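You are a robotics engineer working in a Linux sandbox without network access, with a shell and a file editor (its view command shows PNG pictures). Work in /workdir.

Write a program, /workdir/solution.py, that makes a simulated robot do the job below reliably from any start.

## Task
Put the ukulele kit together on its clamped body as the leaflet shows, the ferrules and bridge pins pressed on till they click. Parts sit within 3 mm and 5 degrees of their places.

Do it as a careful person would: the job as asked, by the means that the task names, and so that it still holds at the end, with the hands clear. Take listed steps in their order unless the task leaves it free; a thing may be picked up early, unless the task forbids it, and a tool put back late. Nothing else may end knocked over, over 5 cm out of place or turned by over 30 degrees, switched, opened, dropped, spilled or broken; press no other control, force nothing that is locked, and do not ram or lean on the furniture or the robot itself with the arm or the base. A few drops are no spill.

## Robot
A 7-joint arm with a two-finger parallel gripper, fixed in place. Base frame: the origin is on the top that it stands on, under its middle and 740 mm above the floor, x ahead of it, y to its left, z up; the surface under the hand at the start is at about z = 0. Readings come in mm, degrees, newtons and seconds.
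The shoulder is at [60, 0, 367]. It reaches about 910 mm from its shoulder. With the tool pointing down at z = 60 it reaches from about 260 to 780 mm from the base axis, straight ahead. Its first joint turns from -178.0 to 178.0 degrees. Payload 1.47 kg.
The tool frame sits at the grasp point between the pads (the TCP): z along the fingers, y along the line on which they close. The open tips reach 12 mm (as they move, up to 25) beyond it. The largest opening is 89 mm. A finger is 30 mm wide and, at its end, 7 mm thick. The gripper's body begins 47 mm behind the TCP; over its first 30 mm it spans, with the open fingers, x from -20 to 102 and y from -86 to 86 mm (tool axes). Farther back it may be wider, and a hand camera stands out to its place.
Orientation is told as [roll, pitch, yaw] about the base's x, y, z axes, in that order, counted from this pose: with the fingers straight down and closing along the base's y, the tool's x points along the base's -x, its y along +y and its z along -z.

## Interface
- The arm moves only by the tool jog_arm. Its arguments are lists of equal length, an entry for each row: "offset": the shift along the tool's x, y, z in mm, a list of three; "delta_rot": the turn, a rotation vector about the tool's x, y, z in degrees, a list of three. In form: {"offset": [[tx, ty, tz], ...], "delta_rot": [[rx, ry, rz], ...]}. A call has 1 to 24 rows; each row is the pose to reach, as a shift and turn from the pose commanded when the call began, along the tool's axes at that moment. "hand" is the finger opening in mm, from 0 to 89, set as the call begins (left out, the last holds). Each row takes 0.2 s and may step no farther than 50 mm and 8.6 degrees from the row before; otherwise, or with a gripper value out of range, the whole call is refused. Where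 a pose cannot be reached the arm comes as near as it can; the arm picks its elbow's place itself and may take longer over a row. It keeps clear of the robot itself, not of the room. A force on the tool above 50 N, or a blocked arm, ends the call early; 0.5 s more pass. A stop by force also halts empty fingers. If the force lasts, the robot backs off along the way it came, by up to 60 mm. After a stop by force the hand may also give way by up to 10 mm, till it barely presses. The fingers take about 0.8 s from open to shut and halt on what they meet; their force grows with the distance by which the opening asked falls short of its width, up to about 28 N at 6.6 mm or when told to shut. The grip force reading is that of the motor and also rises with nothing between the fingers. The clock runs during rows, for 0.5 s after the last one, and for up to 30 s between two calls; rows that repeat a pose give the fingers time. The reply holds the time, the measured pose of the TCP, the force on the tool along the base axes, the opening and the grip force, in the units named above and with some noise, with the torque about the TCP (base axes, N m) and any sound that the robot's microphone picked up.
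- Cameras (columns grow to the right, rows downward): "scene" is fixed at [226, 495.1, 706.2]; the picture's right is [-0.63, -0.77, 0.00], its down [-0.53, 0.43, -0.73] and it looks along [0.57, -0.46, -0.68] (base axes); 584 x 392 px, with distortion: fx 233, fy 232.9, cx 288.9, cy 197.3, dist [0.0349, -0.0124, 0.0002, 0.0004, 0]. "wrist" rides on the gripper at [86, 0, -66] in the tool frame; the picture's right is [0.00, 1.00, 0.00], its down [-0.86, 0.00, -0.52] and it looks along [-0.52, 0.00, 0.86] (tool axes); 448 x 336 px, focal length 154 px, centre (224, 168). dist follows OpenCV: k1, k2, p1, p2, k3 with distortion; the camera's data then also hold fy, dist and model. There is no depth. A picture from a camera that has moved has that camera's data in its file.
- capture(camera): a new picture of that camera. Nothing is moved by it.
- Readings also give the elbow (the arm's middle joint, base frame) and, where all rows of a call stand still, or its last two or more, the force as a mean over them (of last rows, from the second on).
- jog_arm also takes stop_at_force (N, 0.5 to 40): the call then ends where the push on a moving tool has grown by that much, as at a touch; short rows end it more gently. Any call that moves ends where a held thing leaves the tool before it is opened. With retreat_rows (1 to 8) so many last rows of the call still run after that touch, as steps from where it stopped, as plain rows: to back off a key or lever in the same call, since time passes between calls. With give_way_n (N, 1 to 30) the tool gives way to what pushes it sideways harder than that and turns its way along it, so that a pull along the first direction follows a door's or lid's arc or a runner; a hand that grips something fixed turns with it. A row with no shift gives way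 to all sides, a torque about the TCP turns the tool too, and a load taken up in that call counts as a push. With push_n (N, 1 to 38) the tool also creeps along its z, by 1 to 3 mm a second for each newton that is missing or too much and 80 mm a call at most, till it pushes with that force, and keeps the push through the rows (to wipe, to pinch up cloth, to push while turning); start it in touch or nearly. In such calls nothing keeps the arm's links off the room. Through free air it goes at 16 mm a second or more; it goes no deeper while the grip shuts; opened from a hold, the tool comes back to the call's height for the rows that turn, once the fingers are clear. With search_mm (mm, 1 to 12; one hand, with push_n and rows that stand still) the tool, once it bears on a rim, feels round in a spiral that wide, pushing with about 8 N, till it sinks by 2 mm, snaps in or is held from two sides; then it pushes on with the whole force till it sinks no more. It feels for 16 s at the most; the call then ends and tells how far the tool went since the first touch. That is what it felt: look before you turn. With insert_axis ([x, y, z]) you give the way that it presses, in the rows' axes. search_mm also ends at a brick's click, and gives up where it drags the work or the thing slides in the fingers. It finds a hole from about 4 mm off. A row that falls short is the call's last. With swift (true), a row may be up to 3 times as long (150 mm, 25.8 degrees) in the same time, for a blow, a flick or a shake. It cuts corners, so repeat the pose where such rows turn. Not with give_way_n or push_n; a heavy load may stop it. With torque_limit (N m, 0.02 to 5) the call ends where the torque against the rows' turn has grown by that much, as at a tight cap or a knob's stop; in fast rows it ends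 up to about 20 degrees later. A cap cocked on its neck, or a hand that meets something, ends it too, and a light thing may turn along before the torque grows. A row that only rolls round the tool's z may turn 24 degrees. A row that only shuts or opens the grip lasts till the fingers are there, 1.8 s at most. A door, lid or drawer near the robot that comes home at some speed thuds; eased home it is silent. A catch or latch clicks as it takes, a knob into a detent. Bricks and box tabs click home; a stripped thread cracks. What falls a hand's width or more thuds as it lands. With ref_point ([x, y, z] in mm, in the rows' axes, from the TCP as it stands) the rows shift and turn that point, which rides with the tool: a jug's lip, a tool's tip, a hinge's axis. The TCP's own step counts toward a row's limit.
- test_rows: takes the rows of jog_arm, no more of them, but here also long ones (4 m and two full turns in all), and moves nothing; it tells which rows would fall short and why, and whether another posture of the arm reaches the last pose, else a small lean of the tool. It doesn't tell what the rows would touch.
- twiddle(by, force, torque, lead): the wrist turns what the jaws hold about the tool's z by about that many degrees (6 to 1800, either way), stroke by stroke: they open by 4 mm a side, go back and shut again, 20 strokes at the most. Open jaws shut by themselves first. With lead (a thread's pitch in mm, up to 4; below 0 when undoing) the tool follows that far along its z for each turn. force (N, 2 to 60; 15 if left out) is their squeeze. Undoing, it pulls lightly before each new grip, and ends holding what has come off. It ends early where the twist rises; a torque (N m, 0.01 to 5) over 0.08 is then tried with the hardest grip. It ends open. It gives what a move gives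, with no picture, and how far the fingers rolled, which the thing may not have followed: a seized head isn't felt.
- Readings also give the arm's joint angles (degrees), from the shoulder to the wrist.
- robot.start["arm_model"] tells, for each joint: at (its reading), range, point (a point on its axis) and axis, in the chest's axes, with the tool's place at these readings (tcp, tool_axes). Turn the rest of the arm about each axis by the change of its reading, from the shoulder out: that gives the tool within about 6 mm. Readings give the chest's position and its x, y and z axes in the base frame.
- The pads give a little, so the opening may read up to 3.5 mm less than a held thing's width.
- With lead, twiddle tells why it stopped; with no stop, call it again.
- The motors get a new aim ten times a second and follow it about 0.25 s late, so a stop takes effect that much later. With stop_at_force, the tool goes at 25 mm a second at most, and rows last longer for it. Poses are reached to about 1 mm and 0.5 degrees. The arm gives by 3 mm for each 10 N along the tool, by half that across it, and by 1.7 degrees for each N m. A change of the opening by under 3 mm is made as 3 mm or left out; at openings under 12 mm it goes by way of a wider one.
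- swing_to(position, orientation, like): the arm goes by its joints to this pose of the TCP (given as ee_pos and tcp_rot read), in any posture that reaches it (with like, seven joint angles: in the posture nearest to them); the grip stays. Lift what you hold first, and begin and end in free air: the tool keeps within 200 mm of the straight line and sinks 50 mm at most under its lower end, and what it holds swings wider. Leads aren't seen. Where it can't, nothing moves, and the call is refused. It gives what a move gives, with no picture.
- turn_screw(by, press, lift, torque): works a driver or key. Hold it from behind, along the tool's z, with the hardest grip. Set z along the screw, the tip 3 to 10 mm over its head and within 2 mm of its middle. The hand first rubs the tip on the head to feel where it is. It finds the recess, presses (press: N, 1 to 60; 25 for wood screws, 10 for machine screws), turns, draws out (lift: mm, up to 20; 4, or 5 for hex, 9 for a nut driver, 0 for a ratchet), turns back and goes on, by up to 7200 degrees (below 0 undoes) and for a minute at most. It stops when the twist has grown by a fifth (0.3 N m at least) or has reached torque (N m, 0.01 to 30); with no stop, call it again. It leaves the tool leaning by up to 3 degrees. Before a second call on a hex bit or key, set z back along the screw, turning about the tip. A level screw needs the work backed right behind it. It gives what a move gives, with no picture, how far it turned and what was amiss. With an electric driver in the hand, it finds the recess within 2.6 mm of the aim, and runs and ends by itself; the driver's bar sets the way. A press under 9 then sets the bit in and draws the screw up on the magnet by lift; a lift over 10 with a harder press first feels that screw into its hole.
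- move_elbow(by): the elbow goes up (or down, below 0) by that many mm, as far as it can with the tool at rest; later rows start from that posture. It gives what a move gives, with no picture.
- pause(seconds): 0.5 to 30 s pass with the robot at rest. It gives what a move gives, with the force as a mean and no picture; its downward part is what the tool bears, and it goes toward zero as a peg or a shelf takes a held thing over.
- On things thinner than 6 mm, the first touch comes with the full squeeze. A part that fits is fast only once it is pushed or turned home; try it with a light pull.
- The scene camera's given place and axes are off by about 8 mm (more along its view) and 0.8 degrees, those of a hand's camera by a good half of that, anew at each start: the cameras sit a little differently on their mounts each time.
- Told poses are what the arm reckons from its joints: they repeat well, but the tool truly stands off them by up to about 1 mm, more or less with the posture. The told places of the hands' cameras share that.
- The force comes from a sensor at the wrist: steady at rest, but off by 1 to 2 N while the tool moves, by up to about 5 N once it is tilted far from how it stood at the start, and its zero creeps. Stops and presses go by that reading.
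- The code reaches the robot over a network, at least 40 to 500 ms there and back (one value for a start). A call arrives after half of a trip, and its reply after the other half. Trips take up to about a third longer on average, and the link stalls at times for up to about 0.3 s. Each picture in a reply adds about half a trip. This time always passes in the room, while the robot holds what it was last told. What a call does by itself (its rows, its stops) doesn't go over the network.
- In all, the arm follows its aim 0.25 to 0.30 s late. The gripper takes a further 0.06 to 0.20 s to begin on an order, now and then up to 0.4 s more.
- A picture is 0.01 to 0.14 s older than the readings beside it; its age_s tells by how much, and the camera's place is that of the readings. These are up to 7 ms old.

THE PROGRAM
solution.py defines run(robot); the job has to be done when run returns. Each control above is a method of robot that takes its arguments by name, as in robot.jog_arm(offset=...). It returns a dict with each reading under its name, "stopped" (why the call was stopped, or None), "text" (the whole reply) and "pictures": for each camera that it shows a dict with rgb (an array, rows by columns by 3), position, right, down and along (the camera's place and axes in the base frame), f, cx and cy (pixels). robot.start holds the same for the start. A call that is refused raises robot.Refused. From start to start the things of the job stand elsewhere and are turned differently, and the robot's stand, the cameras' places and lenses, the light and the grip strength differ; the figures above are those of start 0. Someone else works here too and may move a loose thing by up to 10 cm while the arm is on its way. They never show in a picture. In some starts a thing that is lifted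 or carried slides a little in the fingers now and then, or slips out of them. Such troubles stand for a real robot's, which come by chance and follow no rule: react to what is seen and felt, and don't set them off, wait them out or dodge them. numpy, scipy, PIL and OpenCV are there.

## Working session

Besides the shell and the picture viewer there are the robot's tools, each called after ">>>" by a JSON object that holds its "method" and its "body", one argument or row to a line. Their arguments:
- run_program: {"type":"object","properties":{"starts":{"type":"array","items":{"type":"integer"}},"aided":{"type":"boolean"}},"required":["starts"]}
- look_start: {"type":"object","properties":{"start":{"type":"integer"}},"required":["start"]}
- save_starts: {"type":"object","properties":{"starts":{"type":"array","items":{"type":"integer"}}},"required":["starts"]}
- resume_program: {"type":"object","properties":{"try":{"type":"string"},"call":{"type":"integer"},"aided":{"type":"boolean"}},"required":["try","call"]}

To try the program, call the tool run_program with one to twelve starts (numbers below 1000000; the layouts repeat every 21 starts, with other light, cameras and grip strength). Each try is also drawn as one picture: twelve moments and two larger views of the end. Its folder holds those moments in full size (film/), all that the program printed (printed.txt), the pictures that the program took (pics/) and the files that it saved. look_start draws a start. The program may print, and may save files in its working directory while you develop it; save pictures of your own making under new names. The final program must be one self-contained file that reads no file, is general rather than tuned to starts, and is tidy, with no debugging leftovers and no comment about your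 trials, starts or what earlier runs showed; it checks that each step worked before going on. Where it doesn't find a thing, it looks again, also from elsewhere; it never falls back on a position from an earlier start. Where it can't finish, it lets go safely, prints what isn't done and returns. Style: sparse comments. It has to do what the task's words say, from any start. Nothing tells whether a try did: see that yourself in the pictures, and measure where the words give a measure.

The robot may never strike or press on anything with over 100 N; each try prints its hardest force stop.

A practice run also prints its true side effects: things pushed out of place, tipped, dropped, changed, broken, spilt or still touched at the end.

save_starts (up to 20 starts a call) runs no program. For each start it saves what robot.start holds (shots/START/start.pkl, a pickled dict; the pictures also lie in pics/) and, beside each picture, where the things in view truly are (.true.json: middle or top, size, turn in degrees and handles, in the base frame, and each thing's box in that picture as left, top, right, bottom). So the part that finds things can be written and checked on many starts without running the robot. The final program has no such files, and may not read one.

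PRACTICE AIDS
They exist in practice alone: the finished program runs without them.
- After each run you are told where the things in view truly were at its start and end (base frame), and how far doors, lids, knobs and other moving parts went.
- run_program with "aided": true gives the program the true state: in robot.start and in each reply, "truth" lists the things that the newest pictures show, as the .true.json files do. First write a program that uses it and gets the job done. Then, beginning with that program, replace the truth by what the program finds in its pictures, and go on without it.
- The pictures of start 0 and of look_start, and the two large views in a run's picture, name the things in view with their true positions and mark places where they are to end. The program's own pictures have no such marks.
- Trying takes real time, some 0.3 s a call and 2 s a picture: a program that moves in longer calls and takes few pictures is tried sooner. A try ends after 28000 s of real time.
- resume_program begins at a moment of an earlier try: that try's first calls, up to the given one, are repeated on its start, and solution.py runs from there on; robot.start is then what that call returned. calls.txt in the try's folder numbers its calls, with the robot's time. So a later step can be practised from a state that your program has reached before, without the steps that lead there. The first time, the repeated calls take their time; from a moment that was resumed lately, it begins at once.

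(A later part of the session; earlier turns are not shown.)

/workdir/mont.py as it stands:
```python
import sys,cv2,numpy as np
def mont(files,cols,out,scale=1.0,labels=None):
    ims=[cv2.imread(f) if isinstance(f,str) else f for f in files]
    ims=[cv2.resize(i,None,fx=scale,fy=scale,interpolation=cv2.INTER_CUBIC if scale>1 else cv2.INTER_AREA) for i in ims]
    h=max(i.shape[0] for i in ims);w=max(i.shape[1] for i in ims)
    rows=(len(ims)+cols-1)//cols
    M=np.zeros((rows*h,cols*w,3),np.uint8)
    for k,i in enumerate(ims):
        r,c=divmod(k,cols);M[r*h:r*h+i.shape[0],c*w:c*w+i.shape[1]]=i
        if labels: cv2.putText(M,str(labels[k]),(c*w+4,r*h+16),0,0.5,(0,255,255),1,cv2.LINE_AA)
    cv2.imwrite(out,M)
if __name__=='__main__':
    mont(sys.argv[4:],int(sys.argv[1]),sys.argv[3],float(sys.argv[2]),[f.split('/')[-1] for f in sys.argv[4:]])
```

```bash
cd /workdir; cat src/p2_kit.py src/p2b_steps.py
```

```text
# ---------------------------------------------------------------- edge models of the kit

EITHER, DARKER, LIGHTER = 0, 1, -1
# An edge sample lies between a face and a wall. It shows where just one of them is turned to the
# camera; a rim shows whenever its face does. A radius makes it the flank of a cylinder.
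EDGE = np.dtype([("point", float, 3), ("along", float, 3), ("face", float, 3), ("wall", float, 3),
                 ("beyond", int), ("rim", bool), ("radius", float)])


def edges(point, along, wall, face=Z, beyond=EITHER, rim=False, radius=0.0):
    out = np.zeros(len(point), EDGE)
    for name, value in zip(EDGE.names, (point, along, face, wall, beyond, rim, radius)):
        out[name] = value
    return out


def join(*groups):
    return np.concatenate(groups)


def mirrored(*groups):
    half = join(*groups)
    other = half.copy()
    for name in ("point", "along", "face", "wall"):
        other[name][:, 1] *= -1
    return join(half, other)


def placed(pose, group):
    out = group.copy()
    out["point"] = apply(pose, group["point"])
    for name in ("along", "face", "wall"):
        out[name] = group[name] @ pose[:3, :3].T
    return out


def line(a, b, step):
    a, b = np.array(a, float), np.array(b, float)
    length = np.linalg.norm(b - a)
    end = min(0.3, 1.5 / length)
    return a + np.outer(np.linspace(end, 1 - end, max(2, int(length / step))), b - a)


def path(corners, z=0.0, step=3.0, **kind):
    """Level edges with the part on their left."""
    out = []
    for a, b in zip(corners, corners[1:]):
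        along = unit(np.array([b[0] - a[0], b[1] - a[1], 0.0]))
        out.append(edges(line((*a, z), (*b, z), step), along, np.cross(along, Z), **kind))
    return join(*out)


def oblong(x0, x1, half):
    return [(x0, -half), (x1, -half), (x1, half), (x0, half), (x0, -half)]


def disc(radius, count=24):
    angle = np.linspace(0, 2 * np.pi, count + 1)
    return radius * np.c_[np.cos(angle), np.sin(angle)]


def ring(x, y, z, radius, count, inward=False, **kind):
    out = np.c_[disc(1, count)[:-1], np.zeros(count)]
    return edges(out * radius + (x, y, z), np.cross(Z, out), -out if inward else out, **kind)


def hole(x, y, z, radius, count=12):
    return ring(x, y, z, radius, count, inward=True, beyond=DARKER, rim=True)


def flanks(x, y, heights, radius, **kind):
    points = [(x, y, z) for z in heights]
    return join(*(edges(points, Z, X, radius=side * radius, **kind) for side in (1, -1)))


def peg(x, y, heights, radius, count=12, **kind):
    low, high = heights
    return join(ring(x, y, high, radius, count, **kind), ring(x, y, low, radius, count, face=-Z, **kind),
                flanks(x, y, np.linspace(low, high, 6)[1:-1], radius, **kind))


def lathe(profile, count=16):
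    """The outline of a turned part; its (radius, z) profile runs from the top down."""
    profile = np.array(profile, float)
    normals = unit(np.diff(profile, axis=0))[:, ::-1] * (-1, 1)
    out = np.c_[disc(1, count)[:-1], np.zeros(count)]
    groups = [edges(out * r + Z * z, np.cross(Z, out), out * b[0] + Z * b[1], face=out * a[0] + Z * a[1])
              for (r, z), a, b in zip(profile[1:-1], normals, normals[1:])]
    for a, b, normal in zip(profile, profile[1:], normals):
        if normal[0] > 0.95:
            groups += [flanks(0, 0, [z], r) for r, z in np.linspace(a, b, int((a[1] - b[1]) / 1.5) + 2)[1:-1]]
    return join(*groups)


def block(half_x, half_y, height, step, **kind):
    corners = oblong(-half_x, half_x, half_y)
    uprights = [edges(line((x, y, 0), (x, y, -height), step), Z, np.sign(y) * Y, face=np.sign(x) * X, **kind)
                for x, y in corners[:4]]
    return join(path(corners, 0, step, **kind), path(corners, -height, step, face=-Z, **kind), *uprights)


def body_outline():
    """Half of the soundboard's outline, from the tail to the mortise."""
    angles = [0, 8, 16, 25, 33, 41, 50, 60, 72, 85, 100, 115, 128, 138, 146, 153, 160, 167, 174, 180]
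    radii = [117.4, 118.2, 119.9, 121.8, 121.5, 118.1, 110.0, 97.7, 79.8, 64.0, 55.6, 56.9, 68.3, 91.9,
             109.1, 117.2, 120.0, 120.1, 119.4, 118.9]
    angle = np.arange(0.5, 174, 1.5)
    radius = CubicSpline(angles, radii, bc_type="clamped")(angle)
    return np.c_[47 + radius * np.cos(np.radians(angle)), radius * np.sin(np.radians(angle))]


def both_sides(half):
    return np.r_[half, np.array(half)[::-1] * (1, -1)]


def body_edges():
    points = np.pad(body_outline(), ((0, 0), (0, 1)))
    along = unit(np.gradient(points, axis=0))
    return mirrored(edges(points, along, np.cross(along, Z), beyond=DARKER, rim=True))


def stud(x, y, heights):
    return box((x - 2.5, x + 2.5), (y - 2.5, y + 2.5), heights)


def body_boxes():
    corners = body_outline()[np.r_[0:115:7, 115]]
    boxes = [box((-71, 163), (-18, 18), (-66, 0)), box((-62, 155), (-49, 49), (-66, 0)),
             box((68, 140), (-66, 66), (-66, 0)), *(stud(107.1, y, (0, 6)) for y in (34, -34))]
    for side, (a, b) in itertools.product((1, -1), zip(corners, corners[1:])):
        frame = at(a[0], side * a[1], 0, side * np.degrees(np.arctan2(*(b - a)[::-1])))
        boxes.append(box((0, np.linalg.norm(b - a)), (-side, side * 30), (-66, 0), frame))
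    return boxes


# ---------------------------------------------------------------- the parts

# The pads meet the part at x, y and reach depth below its top. The camera is on the side of yaw, and the
# pads' middle lies aside of the part in that direction. A lean tips the camera up. If leans are
# given, the part is taken at the first; at a second it is let go, so that it tips over.
Grip = namedtuple("Grip", "x y depth yaw width aside cost leans", defaults=(0, 0, None))
# outline is the footprint for the coarse search and lies_at the height of the origin in the kit.
# The part is the same again after a turn of symmetry. Spare grips only serve to move it to a better place.
Part = namedtuple("Part", "name edges outline tone lies_at boxes symmetry grips spare", defaults=(360, (), ()))
ALL_ROUND = range(0, 360, 30)


def both_ways(x, y, depth, yaw, width, cost=0):
    return [Grip(x, y, depth, yaw + half, width, 0, cost) for half in (0, 180)]


MORTISE = mirrored(path([(-72.5, 7.42), (-55.02, 11.46), (-55.02, 0)], step=2, beyond=DARKER, rim=True))
SOUND_HOLE = hole(0, 0, 0, 22.9, 40)
BODY_DOWELS = join(*(flanks(107.1, y, np.arange(1, 6, 0.7), 2.5) for y in (34, -34)))
BODY = Part("body", join(body_edges(), MORTISE, SOUND_HOLE), both_sides(body_outline()), "spruce", 65.7, body_boxes())
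JIG = [box((-70, 177), (-91, 91), (-66, -56.7)), box((-375, -70), (-40, 40), (-66, -56.7)),
       box((4, 39), (-88, 88), (-66, -25.4)), box((-372, -350), (-32, 32), (-66, -18))]

POSTS = [(x, y) for x in (-263.6, -221.5) for y in (17.1, -17.1)]
NECK_DOWELS = (-26.3, -126.3)
HEAD_TOP, POST_TOP = -7.0, 8.2
HEAD_HALF = [(-185, 19), (-197.3, 28), (-287.5, 31), (-296.5, 23), (-296.5, 0)]
HEAD = join(mirrored(path(HEAD_HALF, HEAD_TOP, 2.5)),
            *(ring(x, y, POST_TOP, 2.25, 10, beyond=DARKER, rim=True) for x, y in POSTS))
SHAFT = join(mirrored(path([(0, 21.5), (-178, 17.4)])),
             *(peg(x, 0, (0, 3), 2.45, 16, beyond=DARKER) for x in NECK_DOWELS))
HEEL = mirrored(path([(17, 0), (17, 11), (0, 7), (0, 21.5)], step=2))
NECK = Part("neck", join(HEAD, SHAFT, HEEL), both_sides([(17, 11), (0, 7), (0, 21.5), (-178, 17.4)] + HEAD_HALF),
            "mahogany", 46.1,
            [box((0, 17), (-11, 11), (-40, 0)), box((-30, 0), (-21, 21), (-40, 0)),
             box((-185, -30), (-19, 19), (-20, 0)), box((-297, -185), (-30, 30), (-20, HEAD_TOP)),
             *(box((x - 4, x + 13), (y * 1.7, y * 2.97), (-25.5, -18)) for x, y in POSTS),
             *(stud(x, y, (HEAD_TOP, POST_TOP)) for x, y in POSTS), *(stud(x, 0, (0, 3)) for x in NECK_DOWELS)],
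            360, [Grip(-105, 0, 12, 0, 38.7), Grip(-105, 0, 12, 180, 38.7, cost=6)])
NECK_PINCH = both_ways(-150, 0, 10, 0, 36)

BOARD_CORNERS = [(-104.5, -17.5), (104.5, -22.4), (104.5, 22.4), (-104.5, 17.5), (-104.5, -17.5)]
BOARD_HOLES = join(hole(-58.6, 0, 0, 2.65, 16), hole(41.4, 0, 0, 2.65, 16))
FRETS = join(*(path([(x + 0.7 * side, -15 * side), (x + 0.7 * side, 15 * side)], 0.9, 6, beyond=DARKER, rim=True)
               for x in 240.5 - 345 * 2 ** (-np.arange(1, 16) / 12) for side in (1, -1)))
BOARD_BLANK = join(path(BOARD_CORNERS), BOARD_HOLES)
FRETBOARD = Part("fretboard", join(BOARD_BLANK, FRETS), BOARD_CORNERS, "rosewood", 16.6,
                 [box((-104, 104), (-21, 21), (-4.5, 0))], 360, both_ways(-8.6, 0, 5.1, 0, 40),
                 both_ways(-55, 0, 5.1, 0, 37.5) + both_ways(55, 0, 5.1, 0, 42.5))

PIN_HOLES = [(7.0, y) for y in (21, 7, -7, -21)]
SLOT = path(oblong(-9.35, -5.6, 27.5)[::-1], step=2.5, beyond=DARKER, rim=True)
BRIDGE_BLANK = join(path(oblong(-15, 15, 42)), hole(0, 34, 0, 2.77), hole(0, -34, 0, 2.77),
                    *(hole(x, y, 0, 2.2, 10) for x, y in PIN_HOLES))
BRIDGE = Part("bridge", join(BRIDGE_BLANK, SLOT), oblong(-15, 15, 42), "rosewood", 9.0,
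              [box((-15, 15), (-42, 42), (-9, 0))], 360, both_ways(0, 0, 7.5, 90, 29.5) + both_ways(0, 0, 7.5, 0, 84, 3),
              both_ways(0, 36, 8, 90, 29.5) + both_ways(0, -36, 8, 90, 29.5))

ROSETTE = Part("rosette", join(ring(0, 0, 0, 26.85, 60), ring(0, 0, -5, 26.85, 60, face=-Z)), disc(27), "maple",
               11.6, [box((-25, 25), (-10, 10), (-11.6, 0), at(yaw=yaw)) for yaw in range(0, 180, 45)],
               30, both_ways(0, 0, 5.2, 0, 53.8))
ROSETTE_BACK = join(ring(0, 0, 0, 21.1, 50, rim=True), ring(0, 0, -6.6, 26.85, 60, rim=True),
                    ring(0, 0, -11.6, 26.85, 60, face=-Z))

NUT = Part("nut", block(2.95, 17.45, 10.2, 1.5), oblong(-2.95, 2.95, 17.45), "bone", 10.2,
           [box((-3, 3), (-17.5, 17.5), (-10.2, 0))], 180, both_ways(0, 0, 5.2, 90, 5.9),
           both_ways(0, 12, 6, 90, 5.9) + both_ways(0, 0, 6, 0, 34.9))
SADDLE = Part("saddle", block(1.5, 26.9, 12, 1.5), oblong(-1.5, 1.5, 26.9), "bone", 12.0,
              [box((-1.5, 1.5), (-27, 27), (-12, 0))], 180,
              [Grip(0, 0, 6.3, 0, 53.8, -7), Grip(0, 0, 6.3, 180, 53.8, 7), *both_ways(0, 0, 6.3, 0, 53.8, 2)],
              both_ways(0, 0, 7, 90, 3) + both_ways(0, 23, 6, 90, 3))
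FERRULE_SHELL = join(lathe([(0, 0), (5.3, 0), (5.95, -1.2), (5.95, -7.5)], 20), lathe([(6.8, -8), (6.8, -9), (0, -9)], 20))
FERRULE = Part("ferrule", join(FERRULE_SHELL, hole(0, 0, 0, 3, 16)), disc(6.3), "brass", 9.0,
               [box((-6.2, 6.2), (-6.2, 6.2), (-9, 0))], 15, [Grip(0, 0, 6.8, yaw, 13.2) for yaw in ALL_ROUND])
PIN = Part("bridge pin", join(lathe([(0, 0), (2.9, 0), (4, -1.5), (4, -9)]), hole(0, 0, 0, 1.5, 8),
                              lathe([(2, -13), (2, -17.3), (1.4, -18.3), (0, -18.3)])),
           disc(4.15), "bone", 18.5, [box((-4, 4), (-4, 4), (-9.5, 0)), box((-1.5, 1.5), (-1.5, 1.5), (-18.5, -9.5))],
           15, [Grip(0, 0, 7, 90, 8.3, -8), Grip(0, 0, 7, 270, 8.3, 8)])

INSET = path(oblong(46, 108, 36), 3.3, beyond=LIGHTER)
HOLDER = Part("parts holder", join(path(oblong(-114, 114, 42)), INSET), oblong(-114, 114, 42), "beech", 13.0,
              [box((-114, 114), (-42, 42), (-13, 0)), box((46, 108), (-36, 36), (0, 3.3))])
IN_HOLDER = {"ferrule": [at(x, y, 9.1) for x in (-18, 18) for y in (20, -20)],
             "bridge pin": [at(x, y, 10.3) for x in (-58, -94) for y in (20, -20)],
             "nut": [at(58, 0, 10.2)], "saddle": [at(96, 0, 12)]}
SHEET = at(z=2) @ turn(X * 60.3)
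LEAFLET = Part("leaflet", placed(SHEET, path([(-210, 200), (-210, 0), (210, 0), (210, 200)], step=8, beyond=DARKER)),
               [(-210, 0), (210, 0), (210, 30), (-210, 30)], "bone", 0, [box((-211, 211), (-2, 303), (-150, 0), SHEET)])
# The neck and the fretboard lie on rests, which stay behind.
RESTS = {"neck": [box((-305, 22), (-25, 25), (-46, -40)), box((-305, -255), (-25, 25), (-40, -18))],
         "fretboard": [box((-75, 75), (-16, 16), (-16.6, -4.6))]}


def middle_of(part):
    return np.r_[(np.min(part.outline, 0) + np.max(part.outline, 0)) / 2, 0]


def length_of(part):
    return np.ptp(part.outline, axis=0).max()


def depth_of(part):
    return max(np.abs(b.pose[2, :3]) @ b.half - b.pose[2, 3] for b in part.boxes)


def side_lie(part):
    """The upright part's frame as seen from the fallen one's, whose x runs from its top to its foot."""
    return at(-depth_of(part) / 2, 0, -np.max(part.outline, 0)[0]) @ turn(Y * -90)


def fallen(part, grips):
    thickness, width = np.ptp(part.outline, axis=0)
    height, boxes = depth_of(part), moved(side_lie(part), part.boxes)
    spare = (both_ways(boxes[0].pose[0, 3], 0, thickness - 0.4, 0, width)
             + both_ways(0, 0, thickness - 0.4, 90, height, 1))
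    if abs(width - height) < 4:
        spare += [Grip(0, 0, thickness - 0.4, yaw, (width + height) / 2, 0, 4) for yaw in ALL_ROUND if yaw % 90]
    return Part(part.name, placed(side_lie(part), part.edges), oblong(-height / 2, height / 2, width / 2), part.tone,
                thickness, boxes, 180 if part.symmetry == 180 else 360, grips, spare)


def corner_grips(x, depth, width):
    return [Grip(x, 0, depth, 0, width, 15, cost, (lean,)) for cost, lean in ((-8, 52), (-5, 46), (-2, 40))]


FALLEN = {lie.name: lie for lie in (
    fallen(FERRULE._replace(edges=FERRULE_SHELL),
           [Grip(0, 0, 11.8, 180, 13.2, -3, 0, (-16, 34)), Grip(0, 0, 11.8, 0, 13.2, 5, 1, (20, -30))]),
    fallen(PIN, [Grip(-6, 0, 7.9, 180, 8.3, 11.75)]),
    fallen(NUT, corner_grips(-2.6, 5.7, 34.9)),
    fallen(SADDLE, corner_grips(-3, 2.9, 53.8)))}
# A fallen pin swings upright about this point between the pads, while its shank bears on the body's side.
PIN_PIVOT, PIN_CONTACT = np.array([-6.25, 0, -4.15]), np.array([15, 0, 1])


def inverted(part, grips):
    over = at(z=-depth_of(part)) @ turn(X * 180)
    return part._replace(edges=placed(over, part.edges), boxes=moved(over, part.boxes), grips=grips,
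                         spare=[grips[0]._replace(aside=0, leans=None)])


UPSIDE_DOWN = {lie.name: lie for lie in (
    inverted(FERRULE._replace(edges=join(FERRULE_SHELL, ring(0, 0, -9, 3, 16, inward=True, face=-Z, beyond=DARKER, rim=True))),
             [Grip(0, 0, 8.3, 0, 13.2, -6, 0, (-28, 38))]),
    inverted(PIN, [Grip(0, 0, 16, 0, 8.3, 8, 0, (0, 40))]))}


def overturned(part, underside, grips):
    spare = [grip._replace(depth=grips[0].depth) for grip in (*part.grips, *part.spare)]
    return part._replace(edges=underside, grips=grips, spare=spare)


# These are taken by one end, swung past the upright and let go, so that they tip over onto their other face.
FACE_DOWN = {lie.name: lie for lie in (
    overturned(FRETBOARD, BOARD_BLANK, [Grip(98, 0, 4.6, 0, 44.6, -11, 0, (-22, 80))]),
    overturned(BRIDGE, BRIDGE_BLANK, [Grip(0, y, 8, yaw, 29.5, -10, 0, (-28, 78)) for y, yaw in ((36, 90), (-36, 270))]),
    overturned(ROSETTE._replace(symmetry=15), ROSETTE_BACK, [Grip(0, 0, 11, 0, 53.8, -11, 0, (-33, 65))]))}


def any_grips(part):
    """Grips that will do to move the part to a better place."""
    plain = [] if part is FALLEN.get(part.name) else [grip for grip in part.grips if not grip.leans]
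    return [grip._replace(aside=aside, cost=grip.cost + abs(aside) / 10)
            for grip in [*plain[:2 if part.symmetry < 30 else None], *part.spare] for aside in (0, 11, -11)]


def body_rims():
    """Frames on the soundboard's edge where it bulges most, with x pointing outwards."""
    points = body_outline()
    along = np.gradient(points, axis=0)
    rims = [(*points[k], np.degrees(np.arctan2(-along[k, 0], along[k, 1]))) for k in np.r_[2:43:4, 90:103:4]]
    return [at(x, side * y, 0, side * yaw) for x, y, yaw in rims for side in (1, -1)]


def tool_for(grip, lean=0.0):
    """The tool's pose in the part's frame, and how far the pads' lower corner lies below the pinch."""
    tool = at(yaw=grip.yaw + 180) @ turn(Y * lean) @ DOWN
    tip = tip_depth(grip.width)
    along = -grip.aside if grip.aside else -np.clip(0.8 * lean, -10, 10)
    tool[:3, 3] = np.array([grip.x, grip.y, 0]) - apply(tool, (along, 0, tip))
    overhang = -apply(tool, [(15, 0, tip), (-15, 0, tip)])[:, 2].min()
    return at(z=overhang - grip.depth) @ tool, overhang


# ---------------------------------------------------------------- the leaflet's steps

# The seat is told in the frame of the base, where the socket's edges show it. The part meets the base
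# at entry above the seat, and is in once it is below loose. peek is the tool's shift that bares the
# socket, and rim the one that puts the part beside it. With presses the fingertips push it home.
Step = namedtuple("Step", "name part base seat socket entry loose peek rim presses clicks", defaults=(False,))
NECK_SEAT = at(-72.6)


def leaflet():
    steps = [Step("neck", NECK, "body", NECK_SEAT, BODY.edges, 40, 6, (40, 55), None, both_ways(-4, 0, 0, 0, 0))]
    for k, (x, y) in enumerate(POSTS):
        steps.append(Step(f"ferrule {k + 1}", FERRULE, "neck", at(x, y, HEAD_TOP + 9), HEAD, POST_TOP - HEAD_TOP, 7,
                          (-60, 0), (0, 5), [Grip(0, 0, 0, yaw, 9) for yaw in ALL_ROUND], True))
    steps += [
        Step("fretboard", FRETBOARD, "neck", at(-67.7, 0, 4.5), NECK.edges, 4, 2.2, (0, 50), None,
             both_ways(-8.6, 0, -0.6, 0, 0)),
        Step("nut", NUT, "fretboard", at(-107.7, 0, 5.7), FRETBOARD.edges, 4.5, 2.8, (-60, 0), (0, 5),
             both_ways(0, 0, 0, 90, 0)),
        Step("rosette", ROSETTE, "body", at(0, 0, 5), BODY.edges, 6.6, 3.2, (-70, 0), (0, 5), both_ways(0, 0, 0, 0, 0)),
        Step("bridge", BRIDGE, "body", at(107.1, 0, 9), join(BODY.edges, BODY_DOWELS), 8, 3, (0, 40), None,
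             both_ways(0, 0, 0, 90, 0))]
    for k, (x, y) in enumerate(PIN_HOLES):
        steps.append(Step(f"bridge pin {k + 1}", PIN, "bridge", at(x, y, 9.5), BRIDGE.edges, 9, 7.3, (-60, 0), (0, 5),
                          [grip._replace(depth=0, width=0) for grip in PIN.grips], True))
    steps.append(Step("saddle", SADDLE, "bridge", at(-7.47, 0, 6.5), BRIDGE.edges, 5.5, 3.7, (-60, 0), (6, 0),
                      both_ways(-2, 0, 0, 90, 0)))
    return steps
```

```bash
cd /workdir; cat src/p1_base.py src/p4_arm.py
```

```text
"""Assembles the soprano ukulele kit in the leaflet's order.

Lengths are in mm and angles in degrees. A pose is a 4 x 4 matrix. Every part has its origin on its
top face. The body's origin is the middle of the sound hole, with x towards the tail.
"""
import contextlib
import functools
import itertools
import math
from collections import defaultdict, namedtuple

import cv2
import numpy as np
from scipy.interpolate import CubicSpline
from scipy.ndimage import gaussian_filter1d, map_coordinates
from scipy.spatial.transform import Rotation

X, Y, Z = np.eye(3)


class Trouble(Exception):
    """A step cannot go on as planned."""


class Dropped(Trouble):
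    """The held part has left the fingers."""


class Moved(Trouble):
    """A thing is not where it was believed to be."""


class Missing(Trouble):
    """A search has found nothing."""


class Unreachable(Trouble):
    """The arm finds no way to a pose."""


# ---------------------------------------------------------------- poses

def at(x=0.0, y=0.0, z=0.0, yaw=0.0):
    pose = turn(Z * yaw)
    pose[:3, 3] = x, y, z
    return pose


def turn(rotvec):
    pose = np.eye(4)
    pose[:3, :3] = cv2.Rodrigues(np.radians(np.asarray(rotvec, float)))[0]
    return pose


def twist(six):
    return at(*six[:3]) @ turn(six[3:6])


def inv(pose):
    out = np.eye(4)
    out[:3, :3] = pose[:3, :3].T
    out[:3, 3] = -pose[:3, 3] @ pose[:3, :3]
    return out


def apply(pose, points):
    return np.asarray(points, float) @ pose[:3, :3].T + pose[:3, 3]


def rotvec_of(pose):
    return Rotation.from_matrix(pose[:3, :3]).as_rotvec(degrees=True)


def yaw_of(pose):
    return np.degrees(np.arctan2(pose[1, 0] - pose[0, 1], pose[0, 0] + pose[1, 1]))


def tilt_of(pose):
    return np.degrees(np.arccos(np.clip(pose[2, 2], -1, 1)))


def levelled(pose):
    return at(*pose[:3, 3], yaw_of(pose))


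def level_about(pose, point):
    return at(*apply(pose, point), yaw_of(pose)) @ at(*-np.array(point, float))


def gap(a, b):
    """Distance and angle between two poses."""
    step = inv(a) @ b
    return np.linalg.norm(step[:3, 3]), np.linalg.norm(rotvec_of(step))


def wrap(angle):
    return (angle + 180) % 360 - 180


def unit(v):
    return v / np.maximum(np.linalg.norm(v, axis=-1, keepdims=True), 1e-9)


def distinct(points, apart):
    """The points without those that lie near an earlier one."""
    out = []
    for point in points:
        if all(np.linalg.norm(point - other) > apart for other in out):
            out.append(point)
    return out


def ramp(value, low, high):
    return np.clip((value - low) / (high - low), 0, 1)


Box = namedtuple("Box", "pose half")


def box(x, y, z, pose=np.eye(4)):
    spans = np.array([x, y, z], float)
    return Box(pose @ at(*spans.mean(1)), np.abs(spans[:, 1] - spans[:, 0]) / 2)


def moved(pose, boxes):
    return [Box(pose @ b.pose, b.half) for b in boxes]


def grown(boxes, margin):
    return [Box(b.pose, b.half + margin) for b in boxes]


def box_distance(boxes, points):
    """Signed distance from each point to the nearest box."""
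    nearest = np.full(len(points), np.inf)
    for b in boxes:
        out = np.abs((points - b.pose[:3, 3]) @ b.pose[:3, :3]) - b.half
        nearest = np.minimum(nearest, np.linalg.norm(np.maximum(out, 0), axis=1) + np.minimum(out.max(1), 0))
    return nearest


def hidden_by(boxes, eye, points):
    hidden = np.zeros(len(points), bool)
    for b in boxes:
        start = apply(inv(b.pose), eye)
        way = apply(inv(b.pose), points) - start + 1e-9
        near, far = (-b.half - start) / way, (b.half - start) / way
        enter, leave = np.minimum(near, far).max(1), np.maximum(near, far).min(1)
        hidden |= (enter < leave) & (enter < 1) & (leave > 0)
    return hidden


# ---------------------------------------------------------------- the gripper

DOWN = turn(Y * 180)


def tip_depth(opening):
    """How far the fingertips reach beyond the TCP."""
    return np.interp(opening, [0, 8, 20, 30, 40, 60, 75, 89], [24.7, 25.2, 25.5, 25.2, 24.3, 21.0, 17.2, 12.3])


def hand_boxes(opening):
    tip, half = tip_depth(opening), opening / 2
    boxes = [box((-21, 21), (-52, 52), (-77, -47))]
    for side in (1, -1):
        boxes += [box((-15, 15), (side * half, side * (half + 7)), (tip - 22, tip)),
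                  box((-15, 15), (side * half, side * (half + 14)), (tip - 40, tip - 22)),
                  box((-15, 15), (side * half, side * (half + 27)), (tip - 50, tip - 40)),
                  box((-13, 13), (side * half, side * (half + 38)), (tip - 80, tip - 50))]
    return boxes


# ---------------------------------------------------------------- moving

SHOULDER = np.array([60.0, 0.0, 367.0])
OWN_BOXES = [box((-140, 137), (-130, 221), (80, 100)), box((-100, 100), (-100, 100), (0, 80)),
             box((10, 110), (-50, 50), (100, 430)), box((-135, -65), (135, 205), (100, 1200))]
KEEP_OUT = grown(OWN_BOXES[:1], 3) + OWN_BOXES[1:]
WRIST_BOXES = [box((-34, 34), (-54, 54), (-160, -77)), box((-57, -34), (-20, 20), (-125, -88)),
               box((-15, 15), (-15, 15), (-27, 1), at(86.4, 0, -66.3) @ turn(Y * -31)),
               box((34, 85), (-6, 6), (-115, -80)), box((-42, 42), (-42, 42), (-280, -160))]


def cloud(boxes, step=14.0):
    """Points on the boxes' surfaces."""
    out = []
    for b in boxes:
        axes = [np.linspace(-1, 1, int(min(2 * h / step, 12)) + 2) for h in b.half]
        grid = np.stack(np.meshgrid(*axes), -1).reshape(-1, 3)
        out.append(apply(b.pose, grid[np.abs(grid).max(1) == 1] * b.half))
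    return np.concatenate(out)


@functools.cache
def hand_cloud(opening):
    palm, *fingers = hand_boxes(opening)
    return np.r_[cloud(fingers, 9), cloud([palm] + WRIST_BOXES, 30)]


def polar(pose, near=180.0):
    """Bearing, radius, height, yaw counted from the bearing, and lean of a tool pose."""
    dx, dy, _ = pose[:3, 3] - SHOULDER
    bearing, yaw = np.degrees(np.arctan2(dy, dx)), yaw_of(pose @ DOWN)
    lean = rotvec_of(at(yaw=-yaw) @ pose @ DOWN)
    return np.array([bearing, np.hypot(dx, dy), pose[2, 3], near + wrap(yaw - bearing - near), *lean[:2]])


def unpolar(p):
    return at(*SHOULDER[:2], 0, p[0]) @ at(p[1], 0, p[2], p[3]) @ turn([p[4], p[5], 0]) @ DOWN


def strain(pose):
    """0 for a comfortable tool pose, more towards the limits of the elbow-up arm, infinite beyond them."""
    x, y, z = pose[:3, 3] - 247 * pose[:3, 2] - SHOULDER
    radius = math.hypot(x, y)
    stretch = math.hypot(radius - 76, z)
    if stretch > 637 or radius < 168 or stretch < 140:
        return np.inf
    upper = math.atan2(z, radius - 76) + math.acos(min((298 ** 2 + stretch ** 2 - 351 ** 2) / (596 * stretch), 1))
    forearm = math.atan2(z - 298 * math.sin(upper), radius - 76 - 298 * math.cos(upper)) - math.radians(12.7)
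    # Seen along the tool, the elbow should lie towards the base, or else the wrist flips over.
    reach = 342 * math.cos(forearm) + 76
    bend = np.array([x * reach / radius, y * reach / radius, 342 * math.sin(forearm)]) @ pose[:3, :2]
    across = unit(np.array([-y, x, 0]) @ pose[:3, :2])
    outward = across[::-1] * (-1, 1)
    inward = bend @ outward
    roll = bend + max(40 - inward, 0) * outward
    last_joint = abs(math.degrees(math.atan2(roll[1], roll[0])))
    loads = [(stretch - 610) / 27, (205 - radius) / 37, (85 - inward) / 130]
    return np.inf if max(loads) > 1 else 3 * sum(max(load, 0) for load in loads) + 6 * ramp(last_joint, 135, 180) ** 1.5


def clearance(boxes, points, pose):
    world = apply(pose, points)
    middle = (world.min(0) + world.max(0)) / 2
    reach = np.linalg.norm(world - middle, axis=1).max() + 40
    near = [b for b in boxes if box_distance([b], middle[None])[0] < reach]
    return min(world[:, 2].min(), box_distance(near, world).min())


def straight(a, b, step=40.0):
    change = inv(a) @ b
    shift, rotvec = change[:3, 3], rotvec_of(change)
    count = int(max(np.linalg.norm(shift) / step, np.linalg.norm(rotvec) / 8)) + 1
    return [a @ twist(np.r_[shift, rotvec] * k / count) for k in range(1, count + 1)]


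def arcs(corners, step=42.0):
    """Rows along straight lines in polar space, which keep the last joint within its range."""
    rows = []
    for a, b in zip(corners, corners[1:]):
        d = b - a
        length = np.linalg.norm([np.radians(d[0]) * max(a[1], b[1]), d[1], d[2]])
        angle = max(abs(d[0] + d[3]) + np.hypot(d[4], d[5]), abs(d[0]))
        if length > 0.05 or angle > 0.05:
            count = int(max(length, angle * 5.25) / step) + 1
            rows += [unpolar(a + d * k / count) for k in range(1, count + 1)]
    return rows


class Arm:
    def __init__(self, robot):
        self.robot = robot
        self.reading = robot.start
        self.aim = self.pose
        self.correction = np.eye(4)
        self.mounts = [inv(self.pose) @ camera_pose(robot.start["pictures"]["wrist"])]
        self.clicks = 0
        self.grasp = None

    @property
    def pose(self):
        pose = at(*self.reading["ee_pos"])
        pose[:3, :3] = Rotation.from_euler("xyz", self.reading["tcp_rot"], degrees=True).as_matrix()
        return pose @ DOWN

    @property
    def width(self):
        return self.reading["width"]

    @property
    def force(self):
        return np.array(self.reading["contact_force"])

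    @property
    def told_mount(self):
        first = self.mounts[0]
        changes = [np.r_[m[:3, 3], rotvec_of(m)] for m in (inv(first) @ m for m in self.mounts)]
        return first @ twist(np.median(changes, axis=0))

    @property
    def mount(self):
        return self.told_mount @ self.correction

    def listen(self, reading):
        sounds = [line for line in reading.get("text", "").splitlines() if line.startswith("heard")]
        self.clicks += any("snap" in line or "click" in line for line in sounds)
        if sounds or reading.get("stopped") and "as was asked" not in reading["stopped"]: note("  !!", reading.get("time_s"), sounds, (reading.get("stopped") or "")[:70], reading.get("width"), reading.get("ee_pos"))  #DEV
        return reading

    def take(self, reading):
        self.reading = self.listen(reading)
        if reading["stopped"]:
            self.aim = self.pose
        if self.grasp and self.width < 0.6 * self.grasp:
            self.grasp = None
            raise Dropped("it slipped out of the fingers")

    def arrived(self):
        distance, angle = gap(self.aim, self.pose)
        return distance < 3 and angle < 1.5

    def rows_for(self, poses):
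        steps = [inv(self.aim) @ pose for pose in poses]
        return {"offset": [s[:3, 3].round(3).tolist() for s in steps],
                "delta_rot": [rotvec_of(s).round(4).tolist() for s in steps]}

    def send(self, poses, **options):
        try:
            reading = self.robot.jog_arm(**self.rows_for(poses), **options)
        except self.robot.Refused as refusal:
            raise Trouble(f"a move was refused: {refusal}")
        self.aim = poses[-1]
        self.take(reading)

    def jog(self, poses, **options):
        """Runs through the poses; False if the arm was stopped or fell short."""
        while poses:
            count = 20 if any(gap(self.aim, p)[1] > 160 for p in poses[:24]) else 24
            self.send(poses[:count], **options)
            poses = poses[count:]
            if self.reading["stopped"]:
                return False
            if not self.arrived():
                self.wait()
            if not self.arrived():
                note("  !! short", gap(self.aim, self.pose), self.reading["joint angles"], self.force)  #DEV
                # Out of reach the robot forgets its aim; held back by something, it keeps it.
                if np.linalg.norm(self.force) < 7:
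                    self.aim = self.pose
                return False
        return True

    def line(self, goal, step=40.0, **options):
        return self.jog(straight(self.aim, goal, step), **options)

    def shift(self, offset, step=40.0, **options):
        return self.line(at(*offset) @ self.aim, step, **options)

    def nudge(self, goal, step, **options):
        """Moves so that the measured pose, rather than the commanded one, comes to the goal."""
        return self.line(goal @ inv(self.pose) @ self.aim, step, **options)

    def touch(self, depth, force=3.0):
        """Goes down until the hand meets something; False if it does not."""
        self.shift((0, 0, -depth), 0.8, stop_at_force=force)
        return bool(self.reading["stopped"])

    def push(self, force, free):
        """Presses straight down with that force, or with 12 N after a click, lets off and tells how far it went.

        The arm yields outwards under load, so the aim leads inwards and follows what side force remains.
        """
        start, clicks, trim = self.pose, self.clicks, np.zeros(3)
        inward = unit((SHOULDER - start[:3, 3]) * (1, 1, 0))
        first, sunk = self.aim, 0.0
        for _ in range(45):
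            felt, travel = self.force - free, start[2, 3] - self.pose[2, 3]
            force = 12 if self.clicks > clicks else force
            if felt[2] > force or travel > 12 or self.reading["stopped"] and sunk:
                break
            sunk += np.clip(0.3 * (force + 1 - felt[2]), 0.6, 1.2 if felt[2] < 14 else 2)
            trim += np.clip(0.2 * felt * (1, 1, 0), -0.6, 0.6)
            lead = 0.53 * max(sunk - travel - 0.5, 0) * (felt[2] > 1.5)
            self.send([at(*(trim + lead * inward - sunk * Z)) @ first] * 3)
            note("    push", sunk, start[2, 3] - self.pose[2, 3], (self.pose - start)[:2, 3], self.force - free, self.width)  #DEV
        travel = start[2, 3] - self.pose[2, 3]
        self.line(at(z=0.3) @ self.pose, 3)
        return travel

    def force_along(self, poses):
        """Runs through the poses against a resistance, with the aim leading by as much as the arm yields."""
        for pose in poses:
            for _ in range(3):
                self.send([at(*np.clip((self.aim - self.pose)[:3, 3], -7, 7)) @ pose] * 2)
                note("     ", (self.pose - pose)[:3, 3], self.force, self.width)  #DEV
                if np.linalg.norm((self.pose - pose)[:3, 3]) < 1.1:
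                    break

    def wait(self, seconds=0.5):
        self.take(self.robot.pause(seconds=seconds))

    def fingers(self, opening):
        self.jog([self.aim] * 3, hand=float(opening))
        for _ in range(5):
            before = self.width
            self.wait()
            if abs(self.width - before) < 0.15:
                break

    def here(self):
        return polar(self.aim, 180 - self.reading["joint angles"][6] / 2)

    def verdict(self, poses):
        try:
            return self.listen(self.robot.test_rows(**self.rows_for(poses)))["text"]
        except self.robot.Refused:
            return "every row is in reach"

    def can_follow(self, corners):
        poses = []
        for a, b in zip(corners, corners[1:]):
            count = int(max(abs(b[0] - a[0]) / 30, abs(b[0] + b[3] - a[0] - a[3]) / 60)) + 1
            poses += [unpolar(a + (b - a) * k / count) for k in range(1, count + 1)]
        return "every row is in reach" in self.verdict(poses[:24])

    def can_reach(self, poses, opening):
        """Whether some posture keeps the arm clear of the robot itself at each of the poses."""
        if min(box_distance(OWN_BOXES, apply(pose, hand_cloud(opening))).min() for pose in poses) > 40:
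            return True
        if abs(self.width - opening) > 2:
            self.fingers(opening)
        return not any("no clear posture" in self.verdict([pose]) for pose in poses)

    def route(self, goal, boxes, points):
        """The lowest clear way to the goal, as polar corners."""
        a, b = self.here(), polar(goal)
        ends = [(pose, clearance(boxes, points, pose)) for pose in (self.aim, goal)]
        lowest = min((points @ pose[2, :3]).min() for pose in (self.aim, goal))
        far = np.linalg.norm(self.aim[:2, 3] - goal[:2, 3]) > 110
        base = max(a[2], b[2], 85 - lowest if far else 0)
        best, least = (-np.inf, None), min(2, *(room - 5 for _, room in ends))

        def wanted(pose):
            """The room to keep: little straight above a tight end, and more away from it."""
            return min(15, *(room + 0.3 * (np.hypot(*(pose - end)[:2, 3]) + gap(pose, end)[1]) for end, room in ends))

        slants = (0, 20, 45, 90) if min(a[1], b[1]) < 280 else (0,)
        for rise, detour, slant in itertools.product((0, 25, 60, 110, 170), (None, (230, 660), (330, 330)), slants):
            high = [np.r_[p[0], p[1] + slant * (p[1] < 280), base + rise, p[3:]] for p in (a, b)]
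            if detour:
                high[1:1] = [np.r_[p[0], np.clip(p[1], *detour), p[2:4], 0, 0] for p in high]
            corners, margin = [a, *high, b], 0
            strained = sum(strain(pose) == np.inf for pose in arcs(corners)[2:-2])
            for pose in arcs(corners, 60) + arcs(corners, 18):
                room = clearance(boxes, points, pose)
                margin = min(margin, room - wanted(pose))
                if room < least or margin - 3 * strained <= best[0]:
                    break
            else:
                if margin > -1 and not strained:
                    return corners
                best = margin - 3 * strained, corners
        if best[1] is None:
            raise Unreachable("there is no clear way")
        return best[1]

    def travel(self, goal, boxes, points):
        shortfalls = 0
        for _ in range(7):
            rows = arcs(self.route(goal, boxes, points))
            start = polar(self.aim)[0]
            near = [*itertools.takewhile(lambda row: abs(polar(row)[0] - start) < 75, rows)]
            whole = len(near) == len(rows)
            arrived = self.jog(near + [goal] * 3 * whole)
            if self.reading["stopped"]:
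                raise Trouble("the hand met something on its way")
            if abs(self.reading["joint angles"][2]) > 35:
                self.straighten(boxes, points)
            elif not arrived:
                shortfalls += 1
            if whole and gap(self.pose, goal)[0] < 3 + shortfalls:
                return
            if shortfalls == 3:
                break
            if shortfalls == 2 or abs(self.reading["joint angles"][2]) > 55:
                self.unwind()
        raise Unreachable("the arm could not get there")

    def straighten(self, boxes, points):
        """Swings the elbow upright again, which drifts aside as the arm goes round."""
        start, joints = self.aim, self.reading["joint angles"]
        rise = next((z for z in (0, 20, 40, 70, 100) if clearance(boxes, points, at(z=z - 25) @ start) > 10), 100)
        if max(abs(joints[2]), abs(joints[4])) > 80:
            rise = max(rise, 400 - start[2, 3])
        self.shift((0, 0, rise))
        joints, (bearing, _, _, roll, _, _) = self.reading["joint angles"], self.here()
        like = [bearing, joints[1] * np.cos(np.radians(joints[2])), 0, joints[3], 0, joints[5], 180 - roll]
        if not self.swing(self.pose, like):
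            self.take(self.robot.move_elbow(by=400))
        note("  straighten", rise, np.round(joints), np.round(self.reading["joint angles"]))  #DEV
        self.aim = self.pose
        self.jog(straight(self.aim, start) + [start] * 2)

    def unwind(self):
        """Rises clear of everything and swings into an easy posture."""
        bearing, radius, height, *_ = self.here()
        self.shift((0, 0, max(200 - height, 0)))
        self.line(unpolar([bearing, np.clip(radius, 330, 520), max(height, 360), *self.here()[3:]]))
        if self.pose[2, 3] > 280:
            self.swing(unpolar([bearing, 400, 380, 180, 0, 0]), [bearing, -15, 0, 124, 0, 71, 0])
        note("  unwind", self.reading["joint angles"], self.pose[:3, 3])  #DEV

    def swing(self, pose, like):
        """Goes to the pose by the joints, into the posture nearest to the given one; False if it cannot."""
        angles = Rotation.from_matrix((pose @ DOWN)[:3, :3]).as_euler("xyz", degrees=True)
        try:
            self.take(self.robot.swing_to(position=pose[:3, 3].tolist(), orientation=angles.tolist(),
                                          like=[float(angle) for angle in like]))
        except self.robot.Refused:
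            return False
        self.aim = self.pose
        return True

    def settle(self, goal, point=(0, 0, 0), within=0.25, hop=8.0):
        """Lands on the goal from above. The joints stick, so each correction needs a run-up."""
        aim = goal
        for _ in range(6):
            if not self.jog(straight(self.aim, at(z=hop) @ aim) + straight(at(z=hop) @ aim, aim, 4) + [aim] * 2):
                return False
            miss = apply(goal, point) - apply(self.pose, point)
            spin = wrap(yaw_of(goal @ DOWN) - yaw_of(self.pose @ DOWN))
            if np.hypot(*miss[:2]) <= within and abs(miss[2]) < 0.7 and abs(spin) < 0.35:
                break
            centre = apply(aim, point)
            aim = at(*(centre + 0.8 * miss), spin * (abs(spin) > 0.25)) @ at(*-centre) @ aim
        return True

    def look(self):
        view = View(self.listen(self.robot.capture(camera="wrist"))["pictures"]["wrist"], self.correction)
        self.mounts.append(inv(self.pose) @ view.told)
        view.tool = view.told @ inv(self.told_mount)
        view.hand = view.blockers = moved(view.tool, grown(hand_boxes(self.width), 0.8))
        return view
```

```bash
cd /workdir; cat lg.sh ol.py t14.py t15.py; ls runs | grep 038; ls runs/038_start0 | head -80
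```

```text
# usage: lg.sh run_start [awk step regex]
sed 's/np.float64//g; s/array//g; s/  */ /g; s/\[ /[/g; s/-0\.00/0/g; s/0\.00/0/g' /workdir/runs/$1/log.txt | cut -c1-${W:-170} | awk -v r="${2:-.}" '/=====/{p=($0~r)} p'
# offline helpers
import pickle,glob,sys
exec(''.join(open('/workdir/src/'+f+'.py').read() for f in 'p1_base p2_kit p2b_steps p3_vision p4_arm p5_job p6_job'.split()))
from mont import mont
np.set_printoptions(suppress=True,precision=2,linewidth=200)
HE={'005_start3':[-1.93,-2.5,1.63,.08,-.11,-.4],'004_start3':[-1.93,-2.5,1.63,.08,-.11,-.4],'006_start18':[1.06,1.43,-.77,-.05,-.03,.05]}
def old(run,pat):
    out=[]
    for f in sorted(glob.glob(f'/workdir/runs/{run}/{pat}.pkl')):
        x=pickle.load(open(f,'rb')); v=View(x['pic'],twist(HE[run])); v.name=f.split('/')[-1][:-4]
        T=at(*x['ee']); T[:3,:3]=Rotation.from_euler('xyz',x['rot'],degrees=True).as_matrix(); v.tool=T@DOWN
        v.blockers=moved(v.tool,grown(hand_boxes(89),1.5)); out.append(v)
    return out
def ortho(v,frame,xr,yr,s,ticks=0,gain=1):
    xs=np.arange(xr[0],xr[1],1/s);ys=np.arange(yr[1],yr[0],-1/s)
    g=apply(frame,np.stack(np.meshgrid(xs,ys,[0.]),-1)[:,:,0])
    uv=v.pixels(apply(inv(v.pose),g)).astype(np.float32)
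    im=cv2.remap(v.rgb[:,:,::-1].astype(np.uint8),uv[...,0],uv[...,1],cv2.INTER_CUBIC)
    if gain!=1: im=(255*(im/255.)**(1/gain)).astype(np.uint8)
    if ticks:
        for x in range(int(np.ceil(xr[0]/ticks))*ticks,int(xr[1]),ticks):
            for y in range(int(np.ceil(yr[0]/ticks))*ticks,int(yr[1]),ticks):
                cv2.circle(im,(int(round((x-xr[0])*s)),int(round((yr[1]-y)*s))),1,(0,255,0),-1)
    return im
def overlay(v,items,s=4,crop=None,gain=1):
    im=cv2.resize(v.rgb[:,:,::-1].astype(np.uint8),None,fx=s,fy=s,interpolation=cv2.INTER_CUBIC)
    if gain!=1: im=(255*(im/255.)**(1/gain)).astype(np.uint8)
    allp=[]
    for group,pose in items:
        m=v.match(group,pose,2)
        if m is None: continue
        uv=v.pixels(apply(inv(v.pose)@pose,m.point)); allp.append(uv)
        for p,e,w in zip(uv,m.error,m.weight):
            cv2.circle(im,tuple(int(round(c*16)) for c in (p+.5)*s-.5),16,(0,255,0) if abs(e)<.8 and w>.35 else (0,0,255),-1,cv2.LINE_AA,4)
    if crop is not None:
        if np.isscalar(crop): crop=(crop,crop)
        if len(crop)==2:
            a=np.concatenate(allp) if allp else np.array([[224,168]]); c=(a.min(0)+a.max(0))/2; crop=(c[0]-crop[0]/2,c[1]-crop[1]/2,*crop)
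        x,y,w,h=[int(k) for k in crop]; x=int(np.clip(x,0,448-w)); y=int(np.clip(y,0,336-h)); im=im[y*s:(y+h)*s,x*s:(x+w)*s]
    return im
def kept(run,name,k=-1):
    f=sorted(glob.glob(f'/workdir/runs/{run}/k*_{name}.pkl'))[k]; d=pickle.load(open(f,'rb')); vs=[]
    for x in d['views']:
        v=View.__new__(View); v.__dict__.update(x); v.rgb=v.rgb.astype(np.float32); v.light=(v.rgb/255)**2.2; v.tones={}; v.blockers=[Box(*b) for b in v.blockers]; v.hand=[Box(*b) for b in x.get('hand',[])]; vs.append(v)
    d['views']=vs; return d
def delta(a,b):
    d=inv(a)@b; return np.r_[d[:3,3],rotvec_of(d)]
def note(*a): print(*a)
def keep(*a,**k): pass

def truth_near(p): return None
DEV={}
def truth_neck(s): return None
from ol import *
import sys,time
class FakeArm:
    def can_reach(self,p,o): return True
def job(bodypose,done):
    j=Job.__new__(Job); j.where={}; j.stock={}; j.missed=[]; j.barred=[]; j.arm=FakeArm(); j.load=[]
    j.note_body(bodypose); j.where['leaflet']=LEAFLET,bodypose@at(-130,205,-65.7)
    for s in leaflet()[:done]: j.where[s.name]=s.part,j.pose_of(s.base)@s.seat
    return j
import ol; ol.note=lambda *a:None
if __name__=='__main__':
  body=at(303,-93,65.7,-135); j=job(body,2); rng=np.random.default_rng(0)
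  lie=FALLEN['ferrule']
  for y in (63,56,50,47,34,28,21):
    row=''
    for x in range(-380,-60,16):
        boxes=j.obstacles('x'); p=apply(body,(x,y,0)); floor=9 if box_distance(moved(body,JIG[:2]),np.array([[*p[:2],5]]))[0]<0 else 0
        if box_distance(boxes,np.array([[*p[:2],floor+7]]))[0]<5.5: row+='#'; continue
        j.where['x']=lie,at(*p[:2],floor+depth_of(lie),rng.uniform(0,360))
        c=j.choose('x',any_grips(lie)); row+='.' if c.cost<1e3 else 'X'
    print(f'{y:3d}',row,flush=True)
import glob,re,numpy as np
num=r'-?\d+\.?\d*'
for f in sorted(glob.glob('runs/0[123]*_start*/log.txt')):
    t=open(f).read()
    if 'DEV drop' in t: continue
    m=re.search(r'calibrated .*?\] \[(.*?)\] (\S+)',t)
    if not m: continue
    b=np.array(re.findall(num,m.group(1)),float); yaw=np.radians(float(m.group(2)))
    R=np.array([[np.cos(yaw),-np.sin(yaw)],[np.sin(yaw),np.cos(yaw)]])
    for sec in t.split('=====')[1:]:
        if 'slipped' in sec:
            name=sec.split('\n')[0]
            rest=sec[sec.index('slipped'):]
            s=re.search(r'sightings \[(.*?)\]',rest); k=re.search(r'source .*\] \[(.*?)\]',rest)
            J=lambda q:((np.array(re.findall(num,q.group(1)),float)[:2]-b[:2])@R).round() if q else None
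            if 'ferr' in name or 'pin' in name or 'nut' in name or 'sadd' in name: print(f.split('/')[1],name.rsplit(' ',1)[0],J(s),J(k),rest.count('TROUBLE'))
038_start0
038_start11
038_start12
038_start13
038_start14
038_start16
038_start17
038_start2
038_start3
038_start5
038_start7
038_start9
calls.txt
film
film.png
k001_neck_src.pkl
k002_leaflet.pkl
k003_faceneck.pkl
k004_neck_src.pkl
k005_neck_hand.pkl
k006_neck_hand.pkl
k007_neck_sock.pkl
k008_neck_hand.pkl
k009_neck_hand.pkl
k010_neck_hand.pkl
k011_neck_hand.pkl
k012_neck_hand.pkl
k013_neck_hand.pkl
k014_neck_done.pkl
k015_fretboard_src.pkl
k016_facefretboard.pkl
k017_fretboard_src.pkl
k018_facefretboard.pkl
k019_fretboard_src.pkl
k020_fretboard_hand.pkl
k021_fretboard_hand.pkl
k022_fretboard_sock.pkl
k023_fretboard_hand.pkl
k024_fretboard_done.pkl
k025_nut_src.pkl
k026_widenut.pkl
k027_smallnut.pkl
k028_nut_src.pkl
k029_nut_hand.pkl
k030_nut_hand.pkl
k031_nut_sock.pkl
k032_nut_done.pkl
k033_rosette_src.pkl
k034_facerosette.pkl
k035_rosette_src.pkl
k036_rosette_hand.pkl
k037_rosette_hand.pkl
k038_rosette_sock.pkl
k039_rosette_done.pkl
k040_bridge_src.pkl
k041_facebridge.pkl
k042_bridge_src.pkl
k043_facebridge.pkl
k044_bridge_src.pkl
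k045_facebridge.pkl
k046_bridge_src.pkl
k047_facebridge.pkl
k048_bridge_src.pkl
k049_bridge_hand.pkl
k050_bridge_hand.pkl
k051_bridge_sock.pkl
k052_bridge_done.pkl
k053_bridgepin1_src.pkl
k054_widebridgepin1.pkl
k055_smallbridgepin.pkl
k056_smallbridgepin.pkl
k057_smallbridgepin.pkl
k058_bridgepin1_src.pkl
k059_smallbridgepin.pkl
k060_bridgepin1_src.pkl
k061_bridgepin_hand.pkl
k062_bridgepin_hand.pkl
k063_bridgepin_hand.pkl
k064_bridgepin1_sock.pkl
k065_bridgepin2_src.pkl
k066_widebridgepin2.pkl
k067_smallbridgepin.pkl
k068_bridgepin2_src.pkl
k069_bridgepin_hand.pkl
k070_bridgepin_hand.pkl
k071_bridgepin2_sock.pkl
k072_saddle_src.pkl
k073_widesaddle.pkl
k074_smallsaddle.pkl
k075_smallsaddle.pkl
k076_smallsaddle.pkl
k077_smallsaddle.pkl
```

```bash
cd /workdir; cat t2.py; python3 t15.py 2>&1 | tail -60
```

```text
from ol import *
rows=[]
def show(vs,lie,guess,n=3):
    f=refine(lie.edges,vs,guess,LEVEL,(4,)+FINE)
    print(round(f.share,2),round(f.close,2),f.count,delta(guess,f.pose),[round(v.contrast(lie.edges,f.pose,'bone'),2) for v in vs])
    return np.hstack([overlay(v,[(lie.edges,f.pose)],5,(100,60),1.2) for v in (vs*3)[:n]])
L=FALLEN['saddle']
rows.append(show(kept('038_start12','smallsaddle',0)['views'],L,at(229,-221.5,68.7,74)))
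rows.append(show(kept('038_start16','smallsaddle',0)['views'],L,at(218.24,-341.35,68.8,25)))
rows.append(show(kept('038_start16','smallsaddle',0)['views'],L,at(218.24,-341.35,68.8,42)))
for k in (1,2):
    d=kept('038_start11','saddle_src',k); rows.append(show(d['views'],SADDLE,d['item']))
cv2.imwrite('v/a.png',np.vstack(rows))
014_start4  ferrule 1 None None 0
014_start4  ferrule 2 None None 0
014_start6  ferrule 1 None None 0
018_start4  bridge pin 3 [235. -23.] [255.  -5.] 5
023_start30  bridge pin 1 [114.  21.] [ 98. -23.] 0
023_start30  bridge pin 3 [-338.  -68.] None 1
023_start34  ferrule 3 [12. 39.] [90. 29.] 2
023_start35  ferrule 4 [275.  13.] [311.  -9.] 0
023_start37  ferrule 1 [-96. 105.] [-32. 123.] 0
023_start37  ferrule 3 [-306.   28.] [-251.   71.] 1
023_start39  ferrule 1 [-182.   88.] [-129.  113.] 0
026_start42  ferrule 1 [-193.   88.] [-65. 106.] 2
026_start43  ferrule 1 [-246.  114.] [-244.  118.] 0
026_start43  ferrule 2 [-74. 129.] [ -3. 148.] 0
026_start43  bridge pin 4 [293. -32.] [294. -31.] 0
026_start45  nut [195.  73.] [272.  81.] 0
028_start54  ferrule 1 [-239.   35.] [-179.   49.] 1
028_start54  saddle [290.  81.] [290.  84.] 1
028_start64  ferrule 2 [152.  89.] [228.  70.] 1
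029_start68  ferrule 3 [ 59. 121.] [115. 116.] 0
029_start69  ferrule 3 [ 41. 168.] [106. 166.] 0
029_start97  ferrule 1 [-286.  104.] [-249.  131.] 2
029_start97  bridge pin 1 None None 0
032_start75  ferrule 4 [-96.  88.] [-81. 114.] 1
032_start81  bridge pin 4 [132. -35.] [180. -31.] 0
032_start87  ferrule 4 [-116.   66.] None 2
035_start106  ferrule 4 [ 74. 133.] [169. 165.] 0
035_start107  ferrule 2 [-207.   98.] [-144.  133.] 0
```

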